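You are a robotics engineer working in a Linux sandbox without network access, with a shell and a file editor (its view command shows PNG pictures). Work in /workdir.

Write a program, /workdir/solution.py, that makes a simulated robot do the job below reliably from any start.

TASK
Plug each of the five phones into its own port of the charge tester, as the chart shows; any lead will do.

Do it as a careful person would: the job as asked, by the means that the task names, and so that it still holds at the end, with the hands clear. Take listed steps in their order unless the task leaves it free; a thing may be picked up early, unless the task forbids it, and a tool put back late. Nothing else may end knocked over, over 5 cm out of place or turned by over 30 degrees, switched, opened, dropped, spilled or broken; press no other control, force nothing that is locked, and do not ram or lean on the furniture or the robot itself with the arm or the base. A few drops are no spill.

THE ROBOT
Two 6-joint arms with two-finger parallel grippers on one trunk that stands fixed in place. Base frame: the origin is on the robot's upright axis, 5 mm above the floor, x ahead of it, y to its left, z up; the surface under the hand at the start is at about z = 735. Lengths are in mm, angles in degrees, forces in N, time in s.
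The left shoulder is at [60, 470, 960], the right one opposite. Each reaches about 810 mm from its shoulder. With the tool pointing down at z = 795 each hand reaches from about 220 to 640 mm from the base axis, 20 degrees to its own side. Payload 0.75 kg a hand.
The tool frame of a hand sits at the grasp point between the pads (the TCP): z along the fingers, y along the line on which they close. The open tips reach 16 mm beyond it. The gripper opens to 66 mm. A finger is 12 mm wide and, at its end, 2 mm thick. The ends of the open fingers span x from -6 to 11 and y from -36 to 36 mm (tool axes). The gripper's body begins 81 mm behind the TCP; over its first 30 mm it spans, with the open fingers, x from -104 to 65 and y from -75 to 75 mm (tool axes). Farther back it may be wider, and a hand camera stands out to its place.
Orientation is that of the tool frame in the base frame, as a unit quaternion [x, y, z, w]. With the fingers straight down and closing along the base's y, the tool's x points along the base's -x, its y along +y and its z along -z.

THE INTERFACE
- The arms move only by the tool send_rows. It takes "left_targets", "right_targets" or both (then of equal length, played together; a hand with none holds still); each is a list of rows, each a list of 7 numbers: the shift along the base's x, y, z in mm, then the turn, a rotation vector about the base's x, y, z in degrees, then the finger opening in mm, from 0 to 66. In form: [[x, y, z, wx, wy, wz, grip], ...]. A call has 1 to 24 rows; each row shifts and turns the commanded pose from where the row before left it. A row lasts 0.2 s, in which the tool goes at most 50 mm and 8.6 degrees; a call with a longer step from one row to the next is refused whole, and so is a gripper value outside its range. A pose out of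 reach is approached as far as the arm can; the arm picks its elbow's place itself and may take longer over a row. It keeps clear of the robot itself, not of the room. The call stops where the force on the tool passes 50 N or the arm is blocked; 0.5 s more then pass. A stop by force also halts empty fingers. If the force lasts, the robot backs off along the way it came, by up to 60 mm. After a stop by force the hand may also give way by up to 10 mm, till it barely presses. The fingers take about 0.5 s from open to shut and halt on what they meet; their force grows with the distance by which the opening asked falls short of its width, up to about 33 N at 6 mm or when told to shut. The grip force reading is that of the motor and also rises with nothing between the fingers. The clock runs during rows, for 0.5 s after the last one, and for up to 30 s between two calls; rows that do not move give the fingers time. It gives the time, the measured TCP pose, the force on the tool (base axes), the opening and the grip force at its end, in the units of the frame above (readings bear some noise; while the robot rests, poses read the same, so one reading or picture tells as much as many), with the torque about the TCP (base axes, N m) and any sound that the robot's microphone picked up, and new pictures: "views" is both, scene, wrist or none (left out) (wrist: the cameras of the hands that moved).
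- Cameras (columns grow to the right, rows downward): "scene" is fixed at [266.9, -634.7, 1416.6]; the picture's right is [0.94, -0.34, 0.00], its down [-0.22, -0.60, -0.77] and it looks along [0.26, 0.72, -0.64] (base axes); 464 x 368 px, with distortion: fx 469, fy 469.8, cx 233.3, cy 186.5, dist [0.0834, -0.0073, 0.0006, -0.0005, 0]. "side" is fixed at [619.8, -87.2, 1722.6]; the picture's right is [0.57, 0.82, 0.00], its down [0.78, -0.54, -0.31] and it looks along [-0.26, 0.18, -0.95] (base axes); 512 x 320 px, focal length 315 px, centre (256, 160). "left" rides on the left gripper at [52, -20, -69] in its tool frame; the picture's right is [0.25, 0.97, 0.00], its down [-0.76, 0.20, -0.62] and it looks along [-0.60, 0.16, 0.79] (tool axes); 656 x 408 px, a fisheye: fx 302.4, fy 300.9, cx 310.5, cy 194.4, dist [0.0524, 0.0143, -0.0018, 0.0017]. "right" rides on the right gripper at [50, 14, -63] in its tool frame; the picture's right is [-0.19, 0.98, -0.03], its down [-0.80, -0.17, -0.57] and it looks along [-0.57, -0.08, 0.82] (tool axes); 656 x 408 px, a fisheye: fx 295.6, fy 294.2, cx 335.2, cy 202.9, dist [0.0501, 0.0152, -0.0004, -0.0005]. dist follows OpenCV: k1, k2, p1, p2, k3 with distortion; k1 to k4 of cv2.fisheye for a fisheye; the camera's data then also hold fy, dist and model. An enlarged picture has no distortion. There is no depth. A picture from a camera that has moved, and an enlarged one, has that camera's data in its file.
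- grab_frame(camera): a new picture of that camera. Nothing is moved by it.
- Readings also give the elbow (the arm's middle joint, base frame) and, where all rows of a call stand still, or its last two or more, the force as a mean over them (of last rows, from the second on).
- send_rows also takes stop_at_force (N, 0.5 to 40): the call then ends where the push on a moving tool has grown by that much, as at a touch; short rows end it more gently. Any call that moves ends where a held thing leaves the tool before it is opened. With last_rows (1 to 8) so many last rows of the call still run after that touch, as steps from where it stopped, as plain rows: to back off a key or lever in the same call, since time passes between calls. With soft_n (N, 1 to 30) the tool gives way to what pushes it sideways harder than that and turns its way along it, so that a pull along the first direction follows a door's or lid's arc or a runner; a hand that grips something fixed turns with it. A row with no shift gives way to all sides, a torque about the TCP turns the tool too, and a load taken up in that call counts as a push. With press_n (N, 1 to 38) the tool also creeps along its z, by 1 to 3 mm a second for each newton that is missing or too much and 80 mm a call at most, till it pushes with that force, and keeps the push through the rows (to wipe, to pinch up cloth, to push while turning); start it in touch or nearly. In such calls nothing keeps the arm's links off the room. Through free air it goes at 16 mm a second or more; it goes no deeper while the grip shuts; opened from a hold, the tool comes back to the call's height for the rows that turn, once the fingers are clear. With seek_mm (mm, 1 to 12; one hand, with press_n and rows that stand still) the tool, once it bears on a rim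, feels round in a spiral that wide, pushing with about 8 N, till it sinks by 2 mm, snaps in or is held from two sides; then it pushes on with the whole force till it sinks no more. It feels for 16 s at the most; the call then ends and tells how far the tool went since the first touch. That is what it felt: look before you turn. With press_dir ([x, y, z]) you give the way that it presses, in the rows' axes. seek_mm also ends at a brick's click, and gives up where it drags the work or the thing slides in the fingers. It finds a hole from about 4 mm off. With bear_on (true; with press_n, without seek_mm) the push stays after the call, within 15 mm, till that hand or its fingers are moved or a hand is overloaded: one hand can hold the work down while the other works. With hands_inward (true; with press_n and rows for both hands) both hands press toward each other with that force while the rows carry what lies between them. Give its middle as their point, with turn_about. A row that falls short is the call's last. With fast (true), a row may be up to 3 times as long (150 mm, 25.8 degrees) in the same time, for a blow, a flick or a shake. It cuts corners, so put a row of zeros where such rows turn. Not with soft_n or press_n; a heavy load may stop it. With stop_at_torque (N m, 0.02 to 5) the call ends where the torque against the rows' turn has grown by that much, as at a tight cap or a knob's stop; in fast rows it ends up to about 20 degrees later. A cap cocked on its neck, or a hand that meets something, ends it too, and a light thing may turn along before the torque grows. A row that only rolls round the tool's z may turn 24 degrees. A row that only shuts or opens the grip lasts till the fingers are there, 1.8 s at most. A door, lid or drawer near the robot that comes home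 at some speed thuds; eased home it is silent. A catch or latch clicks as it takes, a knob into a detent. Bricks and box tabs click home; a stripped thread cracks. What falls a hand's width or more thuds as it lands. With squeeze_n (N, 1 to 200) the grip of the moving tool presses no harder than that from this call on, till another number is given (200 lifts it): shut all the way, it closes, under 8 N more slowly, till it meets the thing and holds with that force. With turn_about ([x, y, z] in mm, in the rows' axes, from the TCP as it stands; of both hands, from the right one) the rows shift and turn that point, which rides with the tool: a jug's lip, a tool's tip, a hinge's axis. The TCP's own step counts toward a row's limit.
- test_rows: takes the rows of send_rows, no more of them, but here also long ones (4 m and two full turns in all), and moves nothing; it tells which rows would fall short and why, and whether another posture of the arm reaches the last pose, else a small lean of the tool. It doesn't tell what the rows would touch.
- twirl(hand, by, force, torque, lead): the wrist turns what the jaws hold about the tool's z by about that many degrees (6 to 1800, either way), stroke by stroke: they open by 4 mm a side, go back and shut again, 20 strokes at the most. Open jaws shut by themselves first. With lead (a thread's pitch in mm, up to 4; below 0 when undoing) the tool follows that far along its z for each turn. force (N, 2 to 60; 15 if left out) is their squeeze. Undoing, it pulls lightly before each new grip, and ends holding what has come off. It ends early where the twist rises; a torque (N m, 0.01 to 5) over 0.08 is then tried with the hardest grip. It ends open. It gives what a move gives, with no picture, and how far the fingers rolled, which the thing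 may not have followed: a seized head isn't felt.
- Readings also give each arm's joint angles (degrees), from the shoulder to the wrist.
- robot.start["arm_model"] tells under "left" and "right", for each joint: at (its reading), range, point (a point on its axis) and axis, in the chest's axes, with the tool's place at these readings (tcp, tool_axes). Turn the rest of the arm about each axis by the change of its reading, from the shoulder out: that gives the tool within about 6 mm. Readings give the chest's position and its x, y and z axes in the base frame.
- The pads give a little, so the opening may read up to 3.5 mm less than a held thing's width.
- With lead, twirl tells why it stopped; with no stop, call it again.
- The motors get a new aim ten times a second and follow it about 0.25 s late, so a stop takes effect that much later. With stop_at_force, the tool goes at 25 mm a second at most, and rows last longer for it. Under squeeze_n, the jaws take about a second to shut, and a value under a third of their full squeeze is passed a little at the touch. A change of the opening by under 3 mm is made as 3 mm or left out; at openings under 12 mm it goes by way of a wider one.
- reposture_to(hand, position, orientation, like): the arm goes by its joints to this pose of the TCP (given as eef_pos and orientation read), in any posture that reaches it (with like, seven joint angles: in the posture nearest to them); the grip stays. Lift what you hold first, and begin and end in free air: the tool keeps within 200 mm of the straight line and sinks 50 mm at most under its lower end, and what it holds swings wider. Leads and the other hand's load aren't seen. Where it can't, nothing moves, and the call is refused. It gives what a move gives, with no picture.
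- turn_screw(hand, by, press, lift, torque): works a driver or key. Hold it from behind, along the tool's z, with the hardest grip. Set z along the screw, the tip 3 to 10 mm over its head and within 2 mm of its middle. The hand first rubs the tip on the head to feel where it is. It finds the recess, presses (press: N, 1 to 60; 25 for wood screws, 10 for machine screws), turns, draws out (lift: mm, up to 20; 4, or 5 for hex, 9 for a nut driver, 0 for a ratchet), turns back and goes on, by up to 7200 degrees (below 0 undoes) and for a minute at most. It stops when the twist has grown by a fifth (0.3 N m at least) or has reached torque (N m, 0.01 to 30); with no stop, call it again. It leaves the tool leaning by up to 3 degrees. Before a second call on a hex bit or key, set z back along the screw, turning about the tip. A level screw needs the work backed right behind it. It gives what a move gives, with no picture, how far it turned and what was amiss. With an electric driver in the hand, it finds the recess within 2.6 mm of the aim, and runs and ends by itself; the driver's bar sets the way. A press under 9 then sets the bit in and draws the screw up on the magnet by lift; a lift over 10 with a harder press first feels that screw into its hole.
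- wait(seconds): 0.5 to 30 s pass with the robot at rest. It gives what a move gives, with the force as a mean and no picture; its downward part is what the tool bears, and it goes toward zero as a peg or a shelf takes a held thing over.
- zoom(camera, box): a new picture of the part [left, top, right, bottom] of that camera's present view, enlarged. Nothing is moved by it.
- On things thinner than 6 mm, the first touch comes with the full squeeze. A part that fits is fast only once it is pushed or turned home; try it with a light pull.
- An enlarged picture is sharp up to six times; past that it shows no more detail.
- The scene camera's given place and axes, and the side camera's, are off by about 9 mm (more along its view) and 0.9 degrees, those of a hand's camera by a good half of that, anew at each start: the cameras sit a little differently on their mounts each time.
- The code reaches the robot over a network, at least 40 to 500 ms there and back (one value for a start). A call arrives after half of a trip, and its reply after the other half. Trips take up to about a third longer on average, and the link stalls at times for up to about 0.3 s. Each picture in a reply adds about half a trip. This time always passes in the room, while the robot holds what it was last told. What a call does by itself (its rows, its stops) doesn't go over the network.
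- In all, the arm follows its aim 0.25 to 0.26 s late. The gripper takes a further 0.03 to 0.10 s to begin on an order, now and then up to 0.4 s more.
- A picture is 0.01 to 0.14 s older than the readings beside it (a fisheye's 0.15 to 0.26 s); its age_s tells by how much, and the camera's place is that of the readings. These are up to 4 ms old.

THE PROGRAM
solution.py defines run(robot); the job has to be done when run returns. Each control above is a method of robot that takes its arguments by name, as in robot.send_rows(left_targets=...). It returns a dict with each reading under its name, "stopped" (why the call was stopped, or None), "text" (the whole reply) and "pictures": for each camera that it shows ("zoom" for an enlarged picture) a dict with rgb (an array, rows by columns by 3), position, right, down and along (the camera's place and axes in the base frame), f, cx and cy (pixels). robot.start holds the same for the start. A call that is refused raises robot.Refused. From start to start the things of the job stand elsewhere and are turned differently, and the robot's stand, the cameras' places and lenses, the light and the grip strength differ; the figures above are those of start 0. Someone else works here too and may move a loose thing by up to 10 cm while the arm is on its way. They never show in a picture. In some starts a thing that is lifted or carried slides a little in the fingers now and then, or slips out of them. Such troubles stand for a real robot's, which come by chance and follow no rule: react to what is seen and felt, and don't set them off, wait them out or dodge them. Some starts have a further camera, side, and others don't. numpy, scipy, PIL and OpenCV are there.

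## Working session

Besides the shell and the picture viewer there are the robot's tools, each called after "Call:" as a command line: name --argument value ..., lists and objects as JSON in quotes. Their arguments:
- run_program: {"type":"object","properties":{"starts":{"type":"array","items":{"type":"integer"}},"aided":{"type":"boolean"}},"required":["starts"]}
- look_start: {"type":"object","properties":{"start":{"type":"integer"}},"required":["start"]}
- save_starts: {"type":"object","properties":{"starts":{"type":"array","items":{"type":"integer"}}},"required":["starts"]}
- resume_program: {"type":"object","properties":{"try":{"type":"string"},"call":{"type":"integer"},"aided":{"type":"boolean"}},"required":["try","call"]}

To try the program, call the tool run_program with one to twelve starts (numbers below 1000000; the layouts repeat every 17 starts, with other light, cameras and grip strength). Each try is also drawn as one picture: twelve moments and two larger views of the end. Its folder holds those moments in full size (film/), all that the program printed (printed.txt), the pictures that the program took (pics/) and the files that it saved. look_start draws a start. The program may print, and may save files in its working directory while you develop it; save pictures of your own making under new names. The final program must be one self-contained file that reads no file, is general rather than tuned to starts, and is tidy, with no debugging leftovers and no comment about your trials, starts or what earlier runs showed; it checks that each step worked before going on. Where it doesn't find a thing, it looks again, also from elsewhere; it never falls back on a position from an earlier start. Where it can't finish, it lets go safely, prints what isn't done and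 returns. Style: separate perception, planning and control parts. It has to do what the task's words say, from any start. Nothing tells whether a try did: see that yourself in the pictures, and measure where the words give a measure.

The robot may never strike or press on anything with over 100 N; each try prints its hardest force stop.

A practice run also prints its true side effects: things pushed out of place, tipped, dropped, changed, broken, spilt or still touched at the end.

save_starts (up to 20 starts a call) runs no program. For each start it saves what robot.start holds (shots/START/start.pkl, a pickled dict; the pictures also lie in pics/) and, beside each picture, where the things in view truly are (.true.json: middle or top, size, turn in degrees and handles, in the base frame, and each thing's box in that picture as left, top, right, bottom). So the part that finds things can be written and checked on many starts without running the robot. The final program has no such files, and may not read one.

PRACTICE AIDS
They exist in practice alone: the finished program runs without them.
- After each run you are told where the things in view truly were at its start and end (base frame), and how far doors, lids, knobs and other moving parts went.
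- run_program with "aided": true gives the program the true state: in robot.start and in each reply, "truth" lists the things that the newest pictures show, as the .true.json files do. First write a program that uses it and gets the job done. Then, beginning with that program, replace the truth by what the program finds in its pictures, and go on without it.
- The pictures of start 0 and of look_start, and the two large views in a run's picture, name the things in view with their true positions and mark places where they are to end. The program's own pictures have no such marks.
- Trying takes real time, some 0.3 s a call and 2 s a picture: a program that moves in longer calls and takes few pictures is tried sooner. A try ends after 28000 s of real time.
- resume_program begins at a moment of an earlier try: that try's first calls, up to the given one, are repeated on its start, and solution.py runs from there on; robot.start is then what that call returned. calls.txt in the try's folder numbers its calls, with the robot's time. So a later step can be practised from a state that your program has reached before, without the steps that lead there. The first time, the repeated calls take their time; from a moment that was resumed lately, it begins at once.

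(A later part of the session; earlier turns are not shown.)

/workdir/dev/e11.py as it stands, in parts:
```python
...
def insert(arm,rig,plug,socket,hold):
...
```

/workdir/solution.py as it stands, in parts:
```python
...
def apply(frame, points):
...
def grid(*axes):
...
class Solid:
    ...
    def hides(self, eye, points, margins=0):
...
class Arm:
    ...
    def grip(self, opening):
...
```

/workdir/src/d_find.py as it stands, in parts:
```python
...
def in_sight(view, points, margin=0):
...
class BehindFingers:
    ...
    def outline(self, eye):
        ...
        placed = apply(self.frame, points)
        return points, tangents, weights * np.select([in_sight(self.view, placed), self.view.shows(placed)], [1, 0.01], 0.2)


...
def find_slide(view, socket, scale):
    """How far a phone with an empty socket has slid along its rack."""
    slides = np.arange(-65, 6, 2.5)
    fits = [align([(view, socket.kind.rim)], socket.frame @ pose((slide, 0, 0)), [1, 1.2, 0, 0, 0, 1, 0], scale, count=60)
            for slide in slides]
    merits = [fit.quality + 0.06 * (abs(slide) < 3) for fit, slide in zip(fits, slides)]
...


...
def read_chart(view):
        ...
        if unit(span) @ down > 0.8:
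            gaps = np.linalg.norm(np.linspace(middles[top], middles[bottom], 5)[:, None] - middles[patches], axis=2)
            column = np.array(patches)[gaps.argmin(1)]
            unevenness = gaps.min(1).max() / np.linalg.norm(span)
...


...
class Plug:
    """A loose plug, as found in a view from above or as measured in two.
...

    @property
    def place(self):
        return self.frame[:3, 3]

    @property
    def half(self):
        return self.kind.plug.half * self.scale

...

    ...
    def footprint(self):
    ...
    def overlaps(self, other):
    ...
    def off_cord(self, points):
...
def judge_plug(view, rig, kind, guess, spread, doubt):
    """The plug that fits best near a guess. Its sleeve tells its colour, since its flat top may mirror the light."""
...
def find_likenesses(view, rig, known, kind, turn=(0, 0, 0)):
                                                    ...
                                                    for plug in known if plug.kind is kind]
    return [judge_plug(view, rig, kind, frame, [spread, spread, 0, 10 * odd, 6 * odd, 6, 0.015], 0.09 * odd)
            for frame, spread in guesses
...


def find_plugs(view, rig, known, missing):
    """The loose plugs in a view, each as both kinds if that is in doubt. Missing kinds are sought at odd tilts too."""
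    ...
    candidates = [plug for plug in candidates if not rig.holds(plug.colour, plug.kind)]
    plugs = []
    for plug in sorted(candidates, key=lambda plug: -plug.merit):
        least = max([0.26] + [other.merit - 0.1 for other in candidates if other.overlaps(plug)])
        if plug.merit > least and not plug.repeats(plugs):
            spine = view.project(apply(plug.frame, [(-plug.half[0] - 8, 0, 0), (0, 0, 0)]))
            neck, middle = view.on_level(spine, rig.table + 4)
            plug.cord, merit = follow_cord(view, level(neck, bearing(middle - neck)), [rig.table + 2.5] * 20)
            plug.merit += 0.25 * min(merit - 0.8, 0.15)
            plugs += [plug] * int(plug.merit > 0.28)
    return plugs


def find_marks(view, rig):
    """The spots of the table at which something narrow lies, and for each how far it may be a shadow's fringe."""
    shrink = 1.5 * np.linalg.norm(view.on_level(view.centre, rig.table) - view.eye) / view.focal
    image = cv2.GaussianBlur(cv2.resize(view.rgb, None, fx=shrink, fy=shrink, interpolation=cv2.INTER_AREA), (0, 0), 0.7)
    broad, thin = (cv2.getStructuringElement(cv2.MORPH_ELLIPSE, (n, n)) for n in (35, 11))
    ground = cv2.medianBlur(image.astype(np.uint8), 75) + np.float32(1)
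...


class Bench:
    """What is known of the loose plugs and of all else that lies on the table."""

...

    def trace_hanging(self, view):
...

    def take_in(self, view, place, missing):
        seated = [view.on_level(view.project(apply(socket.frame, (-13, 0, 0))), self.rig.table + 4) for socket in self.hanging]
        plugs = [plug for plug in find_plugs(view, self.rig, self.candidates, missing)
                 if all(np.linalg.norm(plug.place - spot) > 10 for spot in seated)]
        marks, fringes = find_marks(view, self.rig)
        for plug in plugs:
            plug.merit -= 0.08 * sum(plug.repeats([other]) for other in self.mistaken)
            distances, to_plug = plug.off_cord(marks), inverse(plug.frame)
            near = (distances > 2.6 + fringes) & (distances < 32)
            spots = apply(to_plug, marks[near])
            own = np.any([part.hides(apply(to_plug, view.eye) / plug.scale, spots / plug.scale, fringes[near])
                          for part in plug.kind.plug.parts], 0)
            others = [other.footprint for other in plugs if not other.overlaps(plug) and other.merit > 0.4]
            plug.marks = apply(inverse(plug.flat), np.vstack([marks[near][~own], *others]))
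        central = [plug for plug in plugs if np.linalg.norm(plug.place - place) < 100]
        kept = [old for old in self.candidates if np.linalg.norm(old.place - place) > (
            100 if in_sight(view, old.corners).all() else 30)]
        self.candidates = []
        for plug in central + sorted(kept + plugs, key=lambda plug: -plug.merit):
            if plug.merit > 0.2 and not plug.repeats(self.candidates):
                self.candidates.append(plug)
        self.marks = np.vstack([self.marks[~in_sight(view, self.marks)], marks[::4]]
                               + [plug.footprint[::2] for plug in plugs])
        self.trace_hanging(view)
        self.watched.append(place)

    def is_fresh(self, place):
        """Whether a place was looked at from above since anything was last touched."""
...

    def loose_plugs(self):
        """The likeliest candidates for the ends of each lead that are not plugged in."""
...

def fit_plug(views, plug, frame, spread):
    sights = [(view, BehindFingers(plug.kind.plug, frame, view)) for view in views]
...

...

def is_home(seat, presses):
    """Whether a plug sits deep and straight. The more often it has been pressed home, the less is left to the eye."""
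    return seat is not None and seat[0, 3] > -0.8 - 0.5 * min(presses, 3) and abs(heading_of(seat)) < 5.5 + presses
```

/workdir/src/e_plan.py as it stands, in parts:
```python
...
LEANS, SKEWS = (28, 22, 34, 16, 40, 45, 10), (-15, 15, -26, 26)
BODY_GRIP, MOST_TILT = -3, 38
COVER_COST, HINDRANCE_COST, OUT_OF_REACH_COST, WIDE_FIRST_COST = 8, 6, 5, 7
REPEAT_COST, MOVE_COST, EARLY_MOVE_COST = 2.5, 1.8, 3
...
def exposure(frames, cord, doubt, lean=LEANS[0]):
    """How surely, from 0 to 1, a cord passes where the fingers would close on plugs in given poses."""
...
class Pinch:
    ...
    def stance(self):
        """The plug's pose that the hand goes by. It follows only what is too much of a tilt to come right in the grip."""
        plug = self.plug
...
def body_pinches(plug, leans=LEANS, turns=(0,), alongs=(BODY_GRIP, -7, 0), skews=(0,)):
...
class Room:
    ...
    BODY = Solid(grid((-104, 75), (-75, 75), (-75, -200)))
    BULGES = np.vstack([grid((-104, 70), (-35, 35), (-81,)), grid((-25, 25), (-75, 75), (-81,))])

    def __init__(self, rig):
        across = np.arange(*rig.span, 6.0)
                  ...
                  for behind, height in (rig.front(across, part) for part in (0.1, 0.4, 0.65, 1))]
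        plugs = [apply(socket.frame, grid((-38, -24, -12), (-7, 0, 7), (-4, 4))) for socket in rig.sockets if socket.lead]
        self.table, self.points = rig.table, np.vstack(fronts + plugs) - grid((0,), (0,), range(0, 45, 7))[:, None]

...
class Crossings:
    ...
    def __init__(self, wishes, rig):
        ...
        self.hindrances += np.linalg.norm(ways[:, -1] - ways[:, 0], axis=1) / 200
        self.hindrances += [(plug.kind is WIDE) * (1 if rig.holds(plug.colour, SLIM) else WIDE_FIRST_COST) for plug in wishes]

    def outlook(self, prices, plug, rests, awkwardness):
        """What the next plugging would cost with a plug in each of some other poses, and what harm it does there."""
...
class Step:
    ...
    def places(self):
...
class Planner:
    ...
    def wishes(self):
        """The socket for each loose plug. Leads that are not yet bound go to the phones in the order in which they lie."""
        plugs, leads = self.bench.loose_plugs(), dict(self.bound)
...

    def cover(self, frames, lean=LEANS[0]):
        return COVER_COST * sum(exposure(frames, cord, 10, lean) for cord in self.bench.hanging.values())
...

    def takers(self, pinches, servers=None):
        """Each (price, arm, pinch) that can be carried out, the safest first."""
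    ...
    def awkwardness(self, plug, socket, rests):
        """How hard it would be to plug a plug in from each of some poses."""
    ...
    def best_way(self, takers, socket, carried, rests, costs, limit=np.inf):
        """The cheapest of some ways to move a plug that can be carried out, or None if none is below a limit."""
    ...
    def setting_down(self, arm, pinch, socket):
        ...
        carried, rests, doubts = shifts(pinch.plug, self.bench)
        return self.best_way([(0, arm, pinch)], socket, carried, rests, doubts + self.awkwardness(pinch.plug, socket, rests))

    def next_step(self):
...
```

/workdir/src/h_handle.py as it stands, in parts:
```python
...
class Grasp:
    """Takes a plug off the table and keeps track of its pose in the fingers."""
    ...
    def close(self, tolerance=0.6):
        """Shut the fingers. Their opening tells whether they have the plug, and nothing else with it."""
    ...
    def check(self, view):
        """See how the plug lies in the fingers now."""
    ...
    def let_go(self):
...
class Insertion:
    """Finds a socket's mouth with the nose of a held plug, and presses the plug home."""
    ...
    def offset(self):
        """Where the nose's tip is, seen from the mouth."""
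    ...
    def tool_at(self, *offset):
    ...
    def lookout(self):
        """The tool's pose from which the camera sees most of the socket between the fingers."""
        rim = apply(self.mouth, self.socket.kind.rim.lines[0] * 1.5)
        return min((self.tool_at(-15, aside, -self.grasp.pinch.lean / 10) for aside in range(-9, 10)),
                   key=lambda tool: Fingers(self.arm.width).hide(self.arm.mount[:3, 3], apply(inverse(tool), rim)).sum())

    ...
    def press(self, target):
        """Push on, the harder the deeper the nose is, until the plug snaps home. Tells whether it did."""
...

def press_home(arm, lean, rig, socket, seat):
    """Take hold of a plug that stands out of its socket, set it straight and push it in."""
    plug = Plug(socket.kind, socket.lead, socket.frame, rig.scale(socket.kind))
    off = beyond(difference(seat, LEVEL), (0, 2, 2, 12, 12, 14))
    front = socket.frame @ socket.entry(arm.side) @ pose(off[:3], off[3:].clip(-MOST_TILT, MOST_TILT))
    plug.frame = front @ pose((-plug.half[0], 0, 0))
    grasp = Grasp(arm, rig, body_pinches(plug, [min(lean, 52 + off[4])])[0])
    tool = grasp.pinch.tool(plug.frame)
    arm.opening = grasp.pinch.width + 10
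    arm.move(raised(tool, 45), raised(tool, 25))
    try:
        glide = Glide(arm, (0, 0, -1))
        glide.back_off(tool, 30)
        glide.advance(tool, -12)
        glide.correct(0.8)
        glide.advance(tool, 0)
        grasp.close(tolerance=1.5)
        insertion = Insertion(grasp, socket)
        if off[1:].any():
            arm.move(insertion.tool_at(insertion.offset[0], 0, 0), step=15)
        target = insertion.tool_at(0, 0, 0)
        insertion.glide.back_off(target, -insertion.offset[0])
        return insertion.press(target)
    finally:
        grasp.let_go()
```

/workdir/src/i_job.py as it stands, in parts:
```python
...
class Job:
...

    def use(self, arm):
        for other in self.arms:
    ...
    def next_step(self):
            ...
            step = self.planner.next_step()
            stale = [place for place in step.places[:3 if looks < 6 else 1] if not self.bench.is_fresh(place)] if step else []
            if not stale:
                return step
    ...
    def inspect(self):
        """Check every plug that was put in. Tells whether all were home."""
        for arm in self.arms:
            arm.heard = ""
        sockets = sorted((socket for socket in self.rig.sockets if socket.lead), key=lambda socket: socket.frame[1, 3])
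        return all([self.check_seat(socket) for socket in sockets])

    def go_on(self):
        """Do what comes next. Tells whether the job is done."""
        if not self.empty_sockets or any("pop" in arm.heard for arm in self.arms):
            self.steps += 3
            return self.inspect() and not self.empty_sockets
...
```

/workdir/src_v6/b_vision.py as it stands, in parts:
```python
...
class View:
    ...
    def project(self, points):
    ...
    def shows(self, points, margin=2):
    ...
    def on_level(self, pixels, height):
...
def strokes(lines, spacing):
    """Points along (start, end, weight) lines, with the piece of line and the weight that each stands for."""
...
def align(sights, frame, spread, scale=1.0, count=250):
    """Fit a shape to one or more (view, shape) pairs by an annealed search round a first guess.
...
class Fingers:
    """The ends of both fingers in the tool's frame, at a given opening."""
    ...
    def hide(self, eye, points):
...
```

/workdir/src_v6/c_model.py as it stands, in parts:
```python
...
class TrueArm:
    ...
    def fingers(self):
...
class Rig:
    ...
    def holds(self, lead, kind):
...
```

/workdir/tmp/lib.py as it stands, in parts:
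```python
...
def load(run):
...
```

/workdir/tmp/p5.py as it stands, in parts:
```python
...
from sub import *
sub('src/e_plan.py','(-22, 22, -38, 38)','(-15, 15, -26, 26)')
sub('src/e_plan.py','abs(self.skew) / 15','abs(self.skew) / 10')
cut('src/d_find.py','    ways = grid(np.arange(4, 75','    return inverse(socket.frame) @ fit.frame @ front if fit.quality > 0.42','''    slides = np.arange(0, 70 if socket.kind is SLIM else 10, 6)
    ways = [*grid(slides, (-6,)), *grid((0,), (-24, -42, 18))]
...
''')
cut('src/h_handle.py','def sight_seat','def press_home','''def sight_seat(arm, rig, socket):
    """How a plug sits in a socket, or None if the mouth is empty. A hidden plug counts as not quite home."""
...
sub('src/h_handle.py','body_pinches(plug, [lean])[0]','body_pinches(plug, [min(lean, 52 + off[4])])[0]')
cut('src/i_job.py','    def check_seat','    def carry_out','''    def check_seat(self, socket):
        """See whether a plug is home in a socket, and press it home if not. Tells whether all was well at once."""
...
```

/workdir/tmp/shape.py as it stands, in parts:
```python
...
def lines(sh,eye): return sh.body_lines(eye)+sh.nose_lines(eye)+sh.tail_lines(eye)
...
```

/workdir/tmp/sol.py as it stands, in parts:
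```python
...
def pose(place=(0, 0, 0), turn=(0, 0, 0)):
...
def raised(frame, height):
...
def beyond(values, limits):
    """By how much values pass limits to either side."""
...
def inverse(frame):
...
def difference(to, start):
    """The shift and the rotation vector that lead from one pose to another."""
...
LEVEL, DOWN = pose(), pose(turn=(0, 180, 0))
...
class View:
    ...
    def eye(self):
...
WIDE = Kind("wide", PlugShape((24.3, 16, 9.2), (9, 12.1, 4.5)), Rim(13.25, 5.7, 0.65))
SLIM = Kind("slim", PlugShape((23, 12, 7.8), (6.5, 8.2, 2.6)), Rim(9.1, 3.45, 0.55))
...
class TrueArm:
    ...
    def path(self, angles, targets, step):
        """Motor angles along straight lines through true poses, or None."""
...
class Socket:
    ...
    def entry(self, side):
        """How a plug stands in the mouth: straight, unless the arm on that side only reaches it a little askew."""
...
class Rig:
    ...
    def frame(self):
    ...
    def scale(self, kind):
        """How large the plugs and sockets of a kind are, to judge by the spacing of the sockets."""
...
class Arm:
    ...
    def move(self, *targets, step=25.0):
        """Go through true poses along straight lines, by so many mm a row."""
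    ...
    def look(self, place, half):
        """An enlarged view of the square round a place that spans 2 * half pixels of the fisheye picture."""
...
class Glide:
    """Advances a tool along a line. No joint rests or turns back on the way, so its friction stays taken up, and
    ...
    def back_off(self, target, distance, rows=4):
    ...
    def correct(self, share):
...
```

```bash
cd /workdir/tmp && cat > t74.py <<'EOF'
from lib import *
R=[]
for f in sorted(glob.glob('/workdir/runs/02[1-5]_*/log.pkl')):
    run=f.split('/')[3]; st,log=load(run); V={x['index']:x for x in log if x['kind']=='view'}
    for x in log:
        if x['kind']=='fit' and x['what']=='seated' and not np.allclose(x['frame'],x['home']):
            k=WIDE if x['k']=='wide' else SLIM
            d=difference(inverse(x['socket'])@x['frame']@pose((k.plug.half[0]*x['scale'],0,0)),LEVEL)
            T=[t for t in V[x['view']]['truth'] or [] if 'plug' in t['name']]
            if not T: continue
            t=min(T,key=lambda t:np.linalg.norm(np.array(t['centre'])-x['frame'][:3,3]))
            R.append((*d,t['tilt']-90,k is SLIM,int(run[9:]),x['view']))
R=np.array(R); print(len(R))
H=R[R[:,0]>-2.6]
for c in range(7): print(c,np.percentile(H[:,c],[0,.5,2,10,50,90,98,99.5,100]))
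print(np.corrcoef(H[:,4],H[:,6])[0,1])
print(H[(np.abs(H[:,4])>4)|(np.abs(H[:,6])>3)|(H[:,0]<-1)].round(1))
EOF
python3 t74.py
```

```text
700
0 [-2.48 -1.9  -1.09 -0.42  0.39  0.84  1.17  1.35  2.78]
1 [-1.79 -1.01 -0.71 -0.39 -0.01  0.44  0.67  0.9   1.29]
2 [-0.95 -0.55 -0.36 -0.22 -0.02  0.19  0.35  0.44  0.7 ]
3 [-2.66 -1.96 -1.57 -0.6   0.08  0.8   1.26  1.71  2.17]
4 [-4.61 -2.8  -1.65 -0.83  0.12  1.01  1.68  2.17  2.46]
5 [-5.01 -4.26 -3.61 -1.01  0.06  1.1   3.66  6.27  9.04]
6 [-4.   -4.   -2.   -1.    0.    1.    2.    3.54  4.  ]
-0.518078954469763
[[ -1.5   0.1   0.2  -0.1  -1.4   0.7   2.    0.  101.  112. ]
 [ -1.   -0.2   0.1  -1.1  -0.5   1.8   1.    1.  105.  115. ]
 [  0.5   0.6  -0.5   1.    1.6  -3.3  -4.    0.  106.   79. ]
 [  1.3  -0.9  -0.7  -1.7   2.4   2.8  -4.    0.  106.   84. ]
 [  0.7  -0.2  -0.4   0.8   2.5   4.2  -4.    0.  106.  111. ]
 [  0.9   0.4  -0.2   0.    1.4  -4.3  -4.    0.  108.  116. ]
 [  0.7   0.3  -0.2   0.2   2.   -4.2  -4.    0.  108.  122. ]
 [ -1.4  -0.    0.   -2.7  -0.6   3.6   0.    1.  111.  115. ]
 [ -2.5   0.3   0.1  -0.6  -0.6  -0.2   0.    1.  116.   66. ]
 [ -2.    0.3   0.2   0.6  -0.7  -0.5   2.    1.  117.   54. ]
 [ -2.4  -0.6   0.1  -1.6  -1.1   2.2   0.    1.  117.  156. ]
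 [  1.1  -0.6  -0.6  -0.2   2.1  -0.6  -4.    0.  120.  103. ]
 [ -2.3  -0.3   0.   -0.4  -0.2   0.8   2.    1.  120.  126. ]
 [ -0.4   0.2   0.4   1.5  -4.6   1.    4.    1.  129.   66. ]
 [ -1.1   0.5   0.    0.   -0.1  -4.1   0.    1.  130.   87. ]
 [  0.4  -0.2  -0.4  -0.5  -4.1   6.3   2.    1.  130.   94. ]
 [ -1.2   0.3  -0.1   0.5   0.2  -2.9   0.    1.  130.  105. ]
 [ -1.4   0.3   0.1   0.1  -0.8  -0.5   1.    1.  130.  138. ]
 [ -1.    0.1  -0.    0.5   0.2   0.6   0.    1.  130.  139. ]
 [ -1.2   0.1  -0.2  -0.1   0.7   0.2  -1.    1.  135.   97. ]
 [ -1.1  -0.2  -0.1  -0.4  -0.3   0.7   4.    1.  135.  128. ]
 [ -1.   -0.3  -0.1  -0.2   0.1   0.5   4.    1.  135.  138. ]
 [ -1.8   0.   -0.    0.1  -0.1  -0.5   1.    0.  136.  231. ]
 [ -1.2  -0.7  -0.2   0.1  -1.8   9.    2.    1.  138.  179. ]
 [ -1.2  -0.5   0.1   0.1  -0.9   2.5   1.    1.  140.  168. ]
 [ -1.1  -0.4   0.2   0.   -1.1   2.5   1.    1.  140.  178. ]
 [ -1.1   0.6   0.7  -0.1  -2.6   0.2   4.    1.  142.   61. ]]
```

```bash
cd /workdir && cat > tmp/p6.py <<'EOF'
import sys; sys.path.insert(0,'/workdir/tmp')
from sub import *
cut('src/d_find.py','def is_home',None,'''def is_home(seat, presses):
    """Whether a plug sits deep and straight. The more it has been pressed home, the less is left to the eye."""
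    if seat is None:
        return False
    depth, _, _, _, pitch, turn = difference(seat, LEVEL)
    return depth > -0.8 - 0.5 * min(presses, 3) and abs(turn) < 5.5 + presses and abs(pitch) < 3 + presses / 2


''')
cut('src/h_handle.py','def press_home',None,'''def press_home(arm, lean, rig, socket, seat):
    """Take hold of a plug that stands out of its socket, set it straight and push it in. Tells whether it snapped."""
    plug = Plug(socket.kind, socket.lead, socket.frame, rig.scale(socket.kind))
    middle = pose((-plug.half[0], 0, 0))
    plug.frame = socket.frame @ seat @ middle
    off = beyond(difference(seat, LEVEL), (0, 2, 2, 12, 12, 14))
    grasp = Grasp(arm, rig, body_pinches(plug, [min(lean, 52 + off[4])])[0])
    front = socket.frame @ socket.entry(arm.side) @ pose(off[:3], off[3:].clip(-MOST_TILT, MOST_TILT))
    tool = grasp.pinch.tool(front @ middle)
    arm.opening = grasp.pinch.width + 10
    arm.move(raised(tool, 45), raised(tool, 25))
    try:
        glide = Glide(arm, (0, 0, -1))
        glide.back_off(tool, 30)
        glide.advance(tool, -12)
        glide.correct(0.8)
        glide.advance(tool, 0)
        grasp.close(tolerance=1.5)
        with contextlib.suppress(Trouble):
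            grasp.check(arm.look(plug.place, 60))
        insertion = Insertion(grasp, socket)
        arm.move(insertion.tool_at(insertion.offset[0], 0, 0), step=15)
        target = insertion.tool_at(0, 0, 0)
        insertion.glide.back_off(target, -insertion.offset[0])
        return insertion.press(target)
    finally:
        grasp.let_go()


''')
sub('src/i_job.py','''        for arm in self.arms:
            arm.heard = ""
        sockets = sorted((socket for socket in self.rig.sockets if socket.lead), key=lambda socket: socket.frame[1, 3])
''','''        sockets = sorted((socket for socket in self.rig.sockets if socket.lead), key=lambda socket: socket.frame[1, 3])
        if self.popped:
            for socket in sockets:
                socket.presses = 0
        for arm in self.arms:
            arm.heard = ""
''')
sub('src/i_job.py','''if not self.empty_sockets or any("pop" in arm.heard for arm in self.arms):''','''if not self.empty_sockets or self.popped:''')
sub('src/i_job.py','''    def use(self, arm):''','''    @property
    def popped(self):
        """Whether a plug was heard to come loose."""
        return any("pop" in arm.heard for arm in self.arms)

    def use(self, arm):''')
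EOF
python3 tmp/p6.py; ./mk.sh e16
```

```text
2354 solution.py
```

Call:
resume_program --try "025_start142" --call 543 --aided true

```text
start 142: the program ran to its end; ended at 1258 s after 39 calls; force stops 0; side effects: none; picture: runs/027_start142/film.png
truly, at the start (base frame, mm): white charging lead middle [353.0, 204.0, 737.0]; wide lead plug middle [450.0, 290.0, 740.0], turned -114.0 degrees; slim lead plug middle [497.0, 140.0, 739.0], turned -83.0 degrees; blue charging lead middle [351.0, 98.0, 738.0]; wide lead plug middle [486.0, 116.0, 740.0], turned -79.0 degrees; slim lead plug middle [459.0, 65.0, 739.0], turned -133.0 degrees; black charging lead middle [289.0, 65.0, 738.0]; wide lead plug middle [423.0, 15.0, 740.0], turned -111.0 degrees; slim lead plug middle [358.0, -36.0, 739.0], turned -115.0 degrees; teal charging lead middle [372.0, -104.0, 738.0]; wide lead plug middle [488.0, -21.0, 740.0], turned -59.0 degrees; slim lead plug middle [465.0, -121.0, 739.0], turned -135.0 degrees; purple charging lead middle [370.0, -323.0, 737.0]; wide lead plug middle [472.0, -238.0, 740.0], turned -47.0 degrees; slim lead plug middle [506.0, -361.0, 739.0], turned -111.0 degrees; cased phone middle [603.0, -177.0, 776.0], turned -86.0 degrees
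truly, at the end (base frame, mm): white charging lead middle [405.0, 110.0, 759.0]; wide lead plug middle [505.0, -17.0, 777.0], turned -87.0 degrees; slim lead plug middle [485.0, 251.0, 776.0], turned -80.0 degrees; blue charging lead middle [386.0, 88.0, 752.0]; wide lead plug middle [503.0, 14.0, 777.0], turned -85.0 degrees; slim lead plug middle [492.0, 169.0, 776.0], turned -85.0 degrees; black charging lead middle [395.0, -4.0, 754.0]; wide lead plug middle [510.0, -81.0, 777.0], turned -86.0 degrees; slim lead plug middle [498.0, 87.0, 776.0], turned -86.0 degrees; teal charging lead middle [407.0, -203.0, 754.0]; wide lead plug middle [512.0, -113.0, 777.0], turned -85.0 degrees; slim lead plug middle [519.0, -184.0, 776.0], turned -86.0 degrees; purple charging lead middle [400.0, -168.0, 754.0]; wide lead plug middle [508.0, -50.0, 777.0], turned -84.0 degrees; slim lead plug middle [524.0, -267.0, 776.0], turned -86.0 degrees; rear shell middle [484.0, 529.0, 738.0], turned -85.0 degrees
```

```bash
cd /workdir && grep -v "^RESULT\|^  *$" runs/027_start142/printed.txt | cut -c1-220 | head -30
```

```text
chart [218, 301, -217, 136, -134]
   seat 0 the phone for port 4 None False
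   stray 1 q 0.50 [ -3.34   0.49  -4.17  -2.54 -39.51  -2.84]
Pressing the plug in the phone for port 4 home.
   width 11.1 excess 0.03
   held 3 q 0.58/1 [ 0.84  0.09 -0.34  0.21  1.24  0.51] ('slim', [497.0, 87.0, 764.0], 5.0, 129)
   [call 21] ['heard: pop']
   press True 3N(3.1 -0.2 -1.4) 8N(4.6 -0.5 -1.6) 8N(4.6 -0.4 -1.7) 13N(8.8 -0.4 -1.8)* (8.3 0.2 -1.5)
   seat 4 the phone for port 4 [ 0.12  0.31  0.11 -0.84 -0.91 -0.17] True
calls 39 real 81 cpu 10 sim 1257
```

```bash
cd /workdir && cat > tmp/p7.py <<'EOF'
import sys; sys.path.insert(0,'/workdir/tmp')
from sub import *
f='src/e_plan.py'
cut(f,'    def cover(self','    def takers(self','''    def cover(self, frames, lean=LEANS[0], doubt=10):
        """The risk that the fingers catch a hanging cord along with plugs in given poses."""
        return COVER_COST * sum(exposure(frames, cord, doubt, lean) for cord in self.bench.hanging.values())

    def price(self, pinch):
        """The risk of a pinch. A wrong cord in the fingers is worst where their opening would not tell of it."""
        plug, middle = pinch.plug, pinch.middle
        crossing = sum(exposure(middle, other.cord, 6) for other in self.bench.loose_plugs() if other is not plug)
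        repeats = sum(np.linalg.norm(place - middle[:3, 3]) < 14 for place, *_ in self.tried[str(plug)])
        cover = self.cover(middle, pinch.lean, 10 + pinch.breadth - pinch.width)
        return pinch.risk + cover * (2 if pinch.part == "cord" else 0.75) + 2 * crossing + REPEAT_COST * repeats

    def dragging(self, pinch, places):
        """The risk of carrying a plug to some places: a hanging cord that is caught with it would be torn out."""
        ways = np.linalg.norm(places - pinch.plug.place, axis=-1)
        return self.cover(pinch.middle, pinch.lean) * np.interp(ways, (50, 140), (0, 1.25))

''')
sub(f,'''    @property
    def landing(self):''','''    @property
    def middle(self):
        """The pose between the pads."""
        return raised(self.stance @ self.spot, 4)

    @property
    def landing(self):''')
EOF
python3 tmp/p7.py
awk 'length>120{print FILENAME": "FNR": "length}' src/*.py; cat src/a_geometry.py | head -112
```

```text
src/b_vision.py: 251: 122
src/c_model.py: 190: 121
src/c_model.py: 197: 123
src/d_find.py: 26: 124
src/d_find.py: 92: 122
src/d_find.py: 289: 121
src/d_find.py: 327: 127
src/d_find.py: 362: 122
src/d_find.py: 384: 121
src/e_plan.py: 78: 122
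src/e_plan.py: 165: 122
src/e_plan.py: 196: 126
src/e_plan.py: 248: 123
src/e_plan.py: 365: 125
src/h_handle.py: 122: 121
src/i_job.py: 55: 126
"""Plug five phones into the ports of a charge tester, as its chart shows.

Lengths are in mm, angles in degrees and forces in N. A pose is a 4 x 4 matrix. The x axis of a plug's or a
socket's pose points the way in which the plug goes in, and its z axis points up.
"""
import collections
import contextlib
import functools
import itertools
from dataclasses import dataclass, replace

import cv2
import numpy as np
from scipy.ndimage import maximum_filter
from scipy.optimize import least_squares, linear_sum_assignment
from scipy.spatial import ConvexHull, KDTree
from scipy.spatial.transform import Rotation


class Trouble(Exception):
    """A step did not work."""


class Stopped(Trouble):
    """An arm did not follow its rows to their end."""


class NotThere(Trouble):
    """A closer look does not show what was seen from afar."""


# ======================================================================================================================
# Geometry
# ======================================================================================================================

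def unit(v):
    return v / (np.linalg.norm(v, axis=-1, keepdims=True) + 1e-12)


def rotation(vector):
    return Rotation.from_rotvec(np.array(vector, float), degrees=True).as_matrix()


def pose(place=(0, 0, 0), turn=(0, 0, 0)):
    result = np.eye(4)
    result[:3, :3], result[:3, 3] = cv2.Rodrigues(np.radians(np.array(turn, float)))[0], place
    return result


def level(place, heading):
    return pose(place, (0, 0, heading))


def tilted(roll, pitch):
    return pose(turn=(0, pitch, 0)) @ pose(turn=(roll, 0, 0))


def raised(frame, height):
    return pose((0, 0, height)) @ frame


def bearing(vector):
    return np.degrees(np.arctan2(vector[..., 1], vector[..., 0]))


def heading_of(frame):
    return bearing(frame[:, 0])


def wrap(angle):
    return (angle + 180) % 360 - 180


def beyond(values, limits):
    """By how much values pass limits to either side."""
    return values - np.clip(values, np.negative(limits), limits)


def apply(frame, points):
    return np.asarray(points, float) @ frame[:3, :3].T + frame[:3, 3]


def inverse(frame):
    return np.linalg.inv(frame)


def difference(to, start):
    """The shift and the rotation vector that lead from one pose to another."""
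    turn = Rotation.from_matrix(to[:3, :3] @ start[:3, :3].T).as_rotvec(degrees=True)
    return np.r_[to[:3, 3] - start[:3, 3], turn]


def grid(*axes):
    return np.stack(np.meshgrid(*axes, indexing="ij"), -1).reshape(-1, len(axes)).astype(float)


LEVEL, DOWN = pose(), pose(turn=(0, 180, 0))
CORNER = np.array([8.0, 0, 16])


def hand_pose(place, heading, lean):
    """The pose of a tool whose fingers lean ahead and have their lowest corners to either side of a place."""
    return level(place, heading) @ pose(turn=(0, -lean, 0)) @ DOWN @ pose(-CORNER)


class Solid:
    """A convex body, given by its corners."""

    def __init__(self, corners):
        self.planes = np.unique(ConvexHull(corners).equations.round(6), axis=0)

    def hides(self, eye, points, margins=0):
```

```bash
cd /workdir && for x in b_vision:251 c_model:190 c_model:197; do f=${x%:*}; n=${x#*:}; sed -n "$((n-3)),$((n+2))p" src/$f.py; echo ---; done
```

```text
    def __init__(self, shape):
        x, y, z = shape.half
        self.shape = shape
        self.top = strokes([((3 - x, across, z), (x - 3, across, z), -0.7) for across in np.linspace(3 - y, y - 3, 3)], 3)

    def outline(self, eye):
---
        """Keep the line of sight to a socket, in the frame of the tool."""
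        eye, spot = apply(inverse(view.tool), [view.eye, place])
        across = np.linalg.svd([spot - eye])[2][1:]
        self.sightings.append((arm.model, arm.angles, socket, eye, across / (0.15 + 0.001 * np.linalg.norm(spot - eye))))

    def adjust(self):
---
        spread = np.r_[np.tile(TrueArm.SPREAD, len(self.models)), self.spread]
        for _ in range(3):
            places = self.places(self.values)
            rates = np.array([self.places(self.values + step) - places for step in 0.01 * np.eye(len(self.values))]) / 0.01
            rows = [np.diag(1 / spread)]
            misses = [np.concatenate([model.errors for model in self.models] + [self.values - self.guess]) / spread]
---
```

```bash
cd /workdir && cat > tmp/p8.py <<'EOF'
import sys; sys.path.insert(0,'/workdir/tmp')
from sub import *
sub('src/b_vision.py','''        self.top = strokes([((3 - x, across, z), (x - 3, across, z), -0.7) for across in np.linspace(3 - y, y - 3, 3)], 3)
''','''        lines = [((3 - x, across, z), (x - 3, across, z), -0.7) for across in np.linspace(3 - y, y - 3, 3)]
        self.top = strokes(lines, 3)
''')
f='src/c_model.py'
sub(f,'''        self.sightings.append((arm.model, arm.angles, socket, eye, across / (0.15 + 0.001 * np.linalg.norm(spot - eye))))
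''','''        doubt = 0.15 + 0.001 * np.linalg.norm(spot - eye)
        self.sightings.append((arm.model, arm.angles, socket, eye, across / doubt))
''')
sub(f,'''            rates = np.array([self.places(self.values + step) - places for step in 0.01 * np.eye(len(self.values))]) / 0.01
''','''            nudged = self.values + 0.01 * np.eye(len(self.values))
            rates = np.array([self.places(values) - places for values in nudged]) / 0.01
''')
f='src/d_find.py'
sub(f,'''        return points, tangents, weights * np.select([in_sight(self.view, placed), self.view.shows(placed)], [1, 0.01], 0.2)
''','''        shares = np.select([in_sight(self.view, placed), self.view.shows(placed)], [1, 0.01], 0.2)
        return points, tangents, weights * shares
''')
sub(f,'''            gaps = np.linalg.norm(np.linspace(middles[top], middles[bottom], 5)[:, None] - middles[patches], axis=2)
''','''            gaps = np.linalg.norm(np.linspace(middles[top], middles[bottom], 5)[:, None] - middles[patches], axis=2)
''')
sub(f,'''    slides = np.arange(-65, 6, 2.5)
    fits = [align([(view, socket.kind.rim)], socket.frame @ pose((slide, 0, 0)), [1, 1.2, 0, 0, 0, 1, 0], scale, count=60)
''','''    slides, sights = np.arange(-65, 6, 2.5), [(view, socket.kind.rim)]
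    fits = [align(sights, socket.frame @ pose((slide, 0, 0)), [1, 1.2, 0, 0, 0, 1, 0], scale, count=60)
''')
sub(f,'''    return [judge_plug(view, rig, kind, frame, [spread''','''    return [judge_plug(view, rig, kind, frame, [spread''')
sub(f,'''    image = cv2.GaussianBlur(cv2.resize(view.rgb, None, fx=shrink, fy=shrink, interpolation=cv2.INTER_AREA), (0, 0), 0.7)
''','''    small = cv2.resize(view.rgb, None, fx=shrink, fy=shrink, interpolation=cv2.INTER_AREA)
    image = cv2.GaussianBlur(small, (0, 0), 0.7)
''')
cut(f,'    def take_in(self, view','    def is_fresh','''    def take_in(self, view, place, missing):
        """Bring all up to date from a view from above that is centred on a place."""
        seats = [view.project(apply(socket.frame, (-13, 0, 0))) for socket in self.hanging]
        plugs = [plug for plug in find_plugs(view, self.rig, self.candidates, missing)
                 if all(np.linalg.norm(plug.place - view.on_level(seat, self.rig.table + 4)) > 10 for seat in seats)]
        marks, fringes = find_marks(view, self.rig)
        for plug in plugs:
            plug.merit -= 0.08 * sum(plug.repeats([other]) for other in self.mistaken)
            others = [other.footprint for other in plugs if not other.overlaps(plug) and other.merit > 0.4]
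            plug.marks = apply(inverse(plug.flat), np.vstack([foreign_marks(view, plug, marks, fringes), *others]))
        self.marks = np.vstack([self.marks[~in_sight(view, self.marks)], marks[::4]]
                               + [plug.footprint[::2] for plug in plugs])
        self.renew_candidates(view, place, plugs)
        self.trace_hanging(view)
        self.watched.append(place)

    def renew_candidates(self, view, place, plugs):
        """The middle of a view overrules what was known; elsewhere the better sighting counts."""
        central = [plug for plug in plugs if np.linalg.norm(plug.place - place) < 100]
        kept = [old for old in self.candidates
                if np.linalg.norm(old.place - place) > (100 if in_sight(view, old.corners).all() else 30)]
        self.candidates = []
        for plug in central + sorted(kept + plugs, key=lambda plug: -plug.merit):
            if plug.merit > 0.2 and not plug.repeats(self.candidates):
                self.candidates.append(plug)

''')
sub(f,'''class Bench:''','''def foreign_marks(view, plug, marks, fringes):
    """The marks near a plug and its cord that are part of neither."""
    distances, to_plug = plug.off_cord(marks), inverse(plug.frame)
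    near = (distances > 2.6 + fringes) & (distances < 32)
    eye, spots = (apply(to_plug, points) / plug.scale for points in (view.eye, marks[near]))
    return marks[near][~np.any([part.hides(eye, spots, fringes[near]) for part in plug.kind.plug.parts], 0)]


class Bench:''')
cut(f,'        plugs = []\n        for colour in sorted','def fit_plug','''        plugs = []
        for colour in sorted({plug.colour for plug in self.candidates}):
            ends = [plug for plug in self.candidates if plug.colour == colour and not self.rig.holds(colour, plug.kind)]
            pairs = [(a, b) for a, b in itertools.combinations(ends, 2) if a.kind is not b.kind and not a.overlaps(b)]
            choices = [(), *zip(ends), *pairs]
            plugs += max(choices, key=lambda choice: sum(max(end.merit - 0.25, 0.01) ** 2 for end in choice))
        return plugs


''')
f='src/e_plan.py'
sub(f,'''"""The plug's pose that the hand goes by. It follows only what is too much of a tilt to come right in the grip."""''','''"""The plug's pose that the hand goes by. A small tilt is left to come right in the grip."""''')
sub(f,'''        plugs = [apply(socket.frame, grid((-38, -24, -12), (-7, 0, 7), (-4, 4))) for socket in rig.sockets if socket.lead]
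''','''        plugs = [apply(socket.frame, self.SEATED_PLUG) for socket in rig.sockets if socket.lead]
''')
sub(f,'''(-75, 75), (-81,))])
''','''(-75, 75), (-81,))])
    SEATED_PLUG = grid((-38, -24, -12), (-7, 0, 7), (-4, 4))
''')
sub(f,'''        self.hindrances += [(plug.kind is WIDE) * (1 if rig.holds(plug.colour, SLIM) else WIDE_FIRST_COST) for plug in wishes]
''','''        self.hindrances += [(plug.kind is WIDE) * (1 if rig.holds(plug.colour, SLIM) else WIDE_FIRST_COST)
                            for plug in wishes]
''')
sub(f,'''"""The socket for each loose plug. Leads that are not yet bound go to the phones in the order in which they lie."""''','''"""The socket for each loose plug. Leads that are not yet bound to a phone go to one that lies near."""''')
sub(f,'''        return self.best_way([(0, arm, pinch)], socket, carried, rests, doubts + self.awkwardness(pinch.plug, socket, rests))
''','''        costs = doubts + self.awkwardness(pinch.plug, socket, rests)
        return self.best_way([(0, arm, pinch)], socket, carried, rests, costs)
''')
sub('src/h_handle.py','''        rim = apply(self.mouth, self.socket.kind.rim.lines[0] * 1.5)
''','''        rim, fingers = apply(self.mouth, self.socket.kind.rim.lines[0] * 1.5), Fingers(self.arm.width)
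''')
sub('src/h_handle.py','key=lambda tool: Fingers(self.arm.width).hide(','key=lambda tool: fingers.hide(')
sub('src/i_job.py','''            stale = [place for place in step.places[:3 if looks < 6 else 1] if not self.bench.is_fresh(place)] if step else []
''','''            places = step.places[:3 if looks < 6 else 1] if step else []
            stale = [place for place in places if not self.bench.is_fresh(place)]
''')
EOF
python3 tmp/p8.py; awk 'length>120{print FILENAME": "FNR": "length}' src/*.py; ./mk.sh e12; python3 -m pyflakes solution.py 2>&1 | head -5; cd tmp; python3 t36.py 022_start133 022_start130
```

```text
src/d_find.py: 395: 121
2367 solution.py
python3.13: No module named pyflakes
133 10    Ps0 Gs0 Gw2 Pw3 Ws>B5 Bs1 Ww>B7 Ws0 Kw>B7 BwR3 Ks1 Ww2 Kw1 14s
130 10    Ps0 Pw>C2 Gs1 Ww>B6 Ws0 Bs5 Kw>B6 Bw4 Ks>C4 Ks2 Ww4 Gw7 Kw2 Pw>C2 Pw2 20s
```

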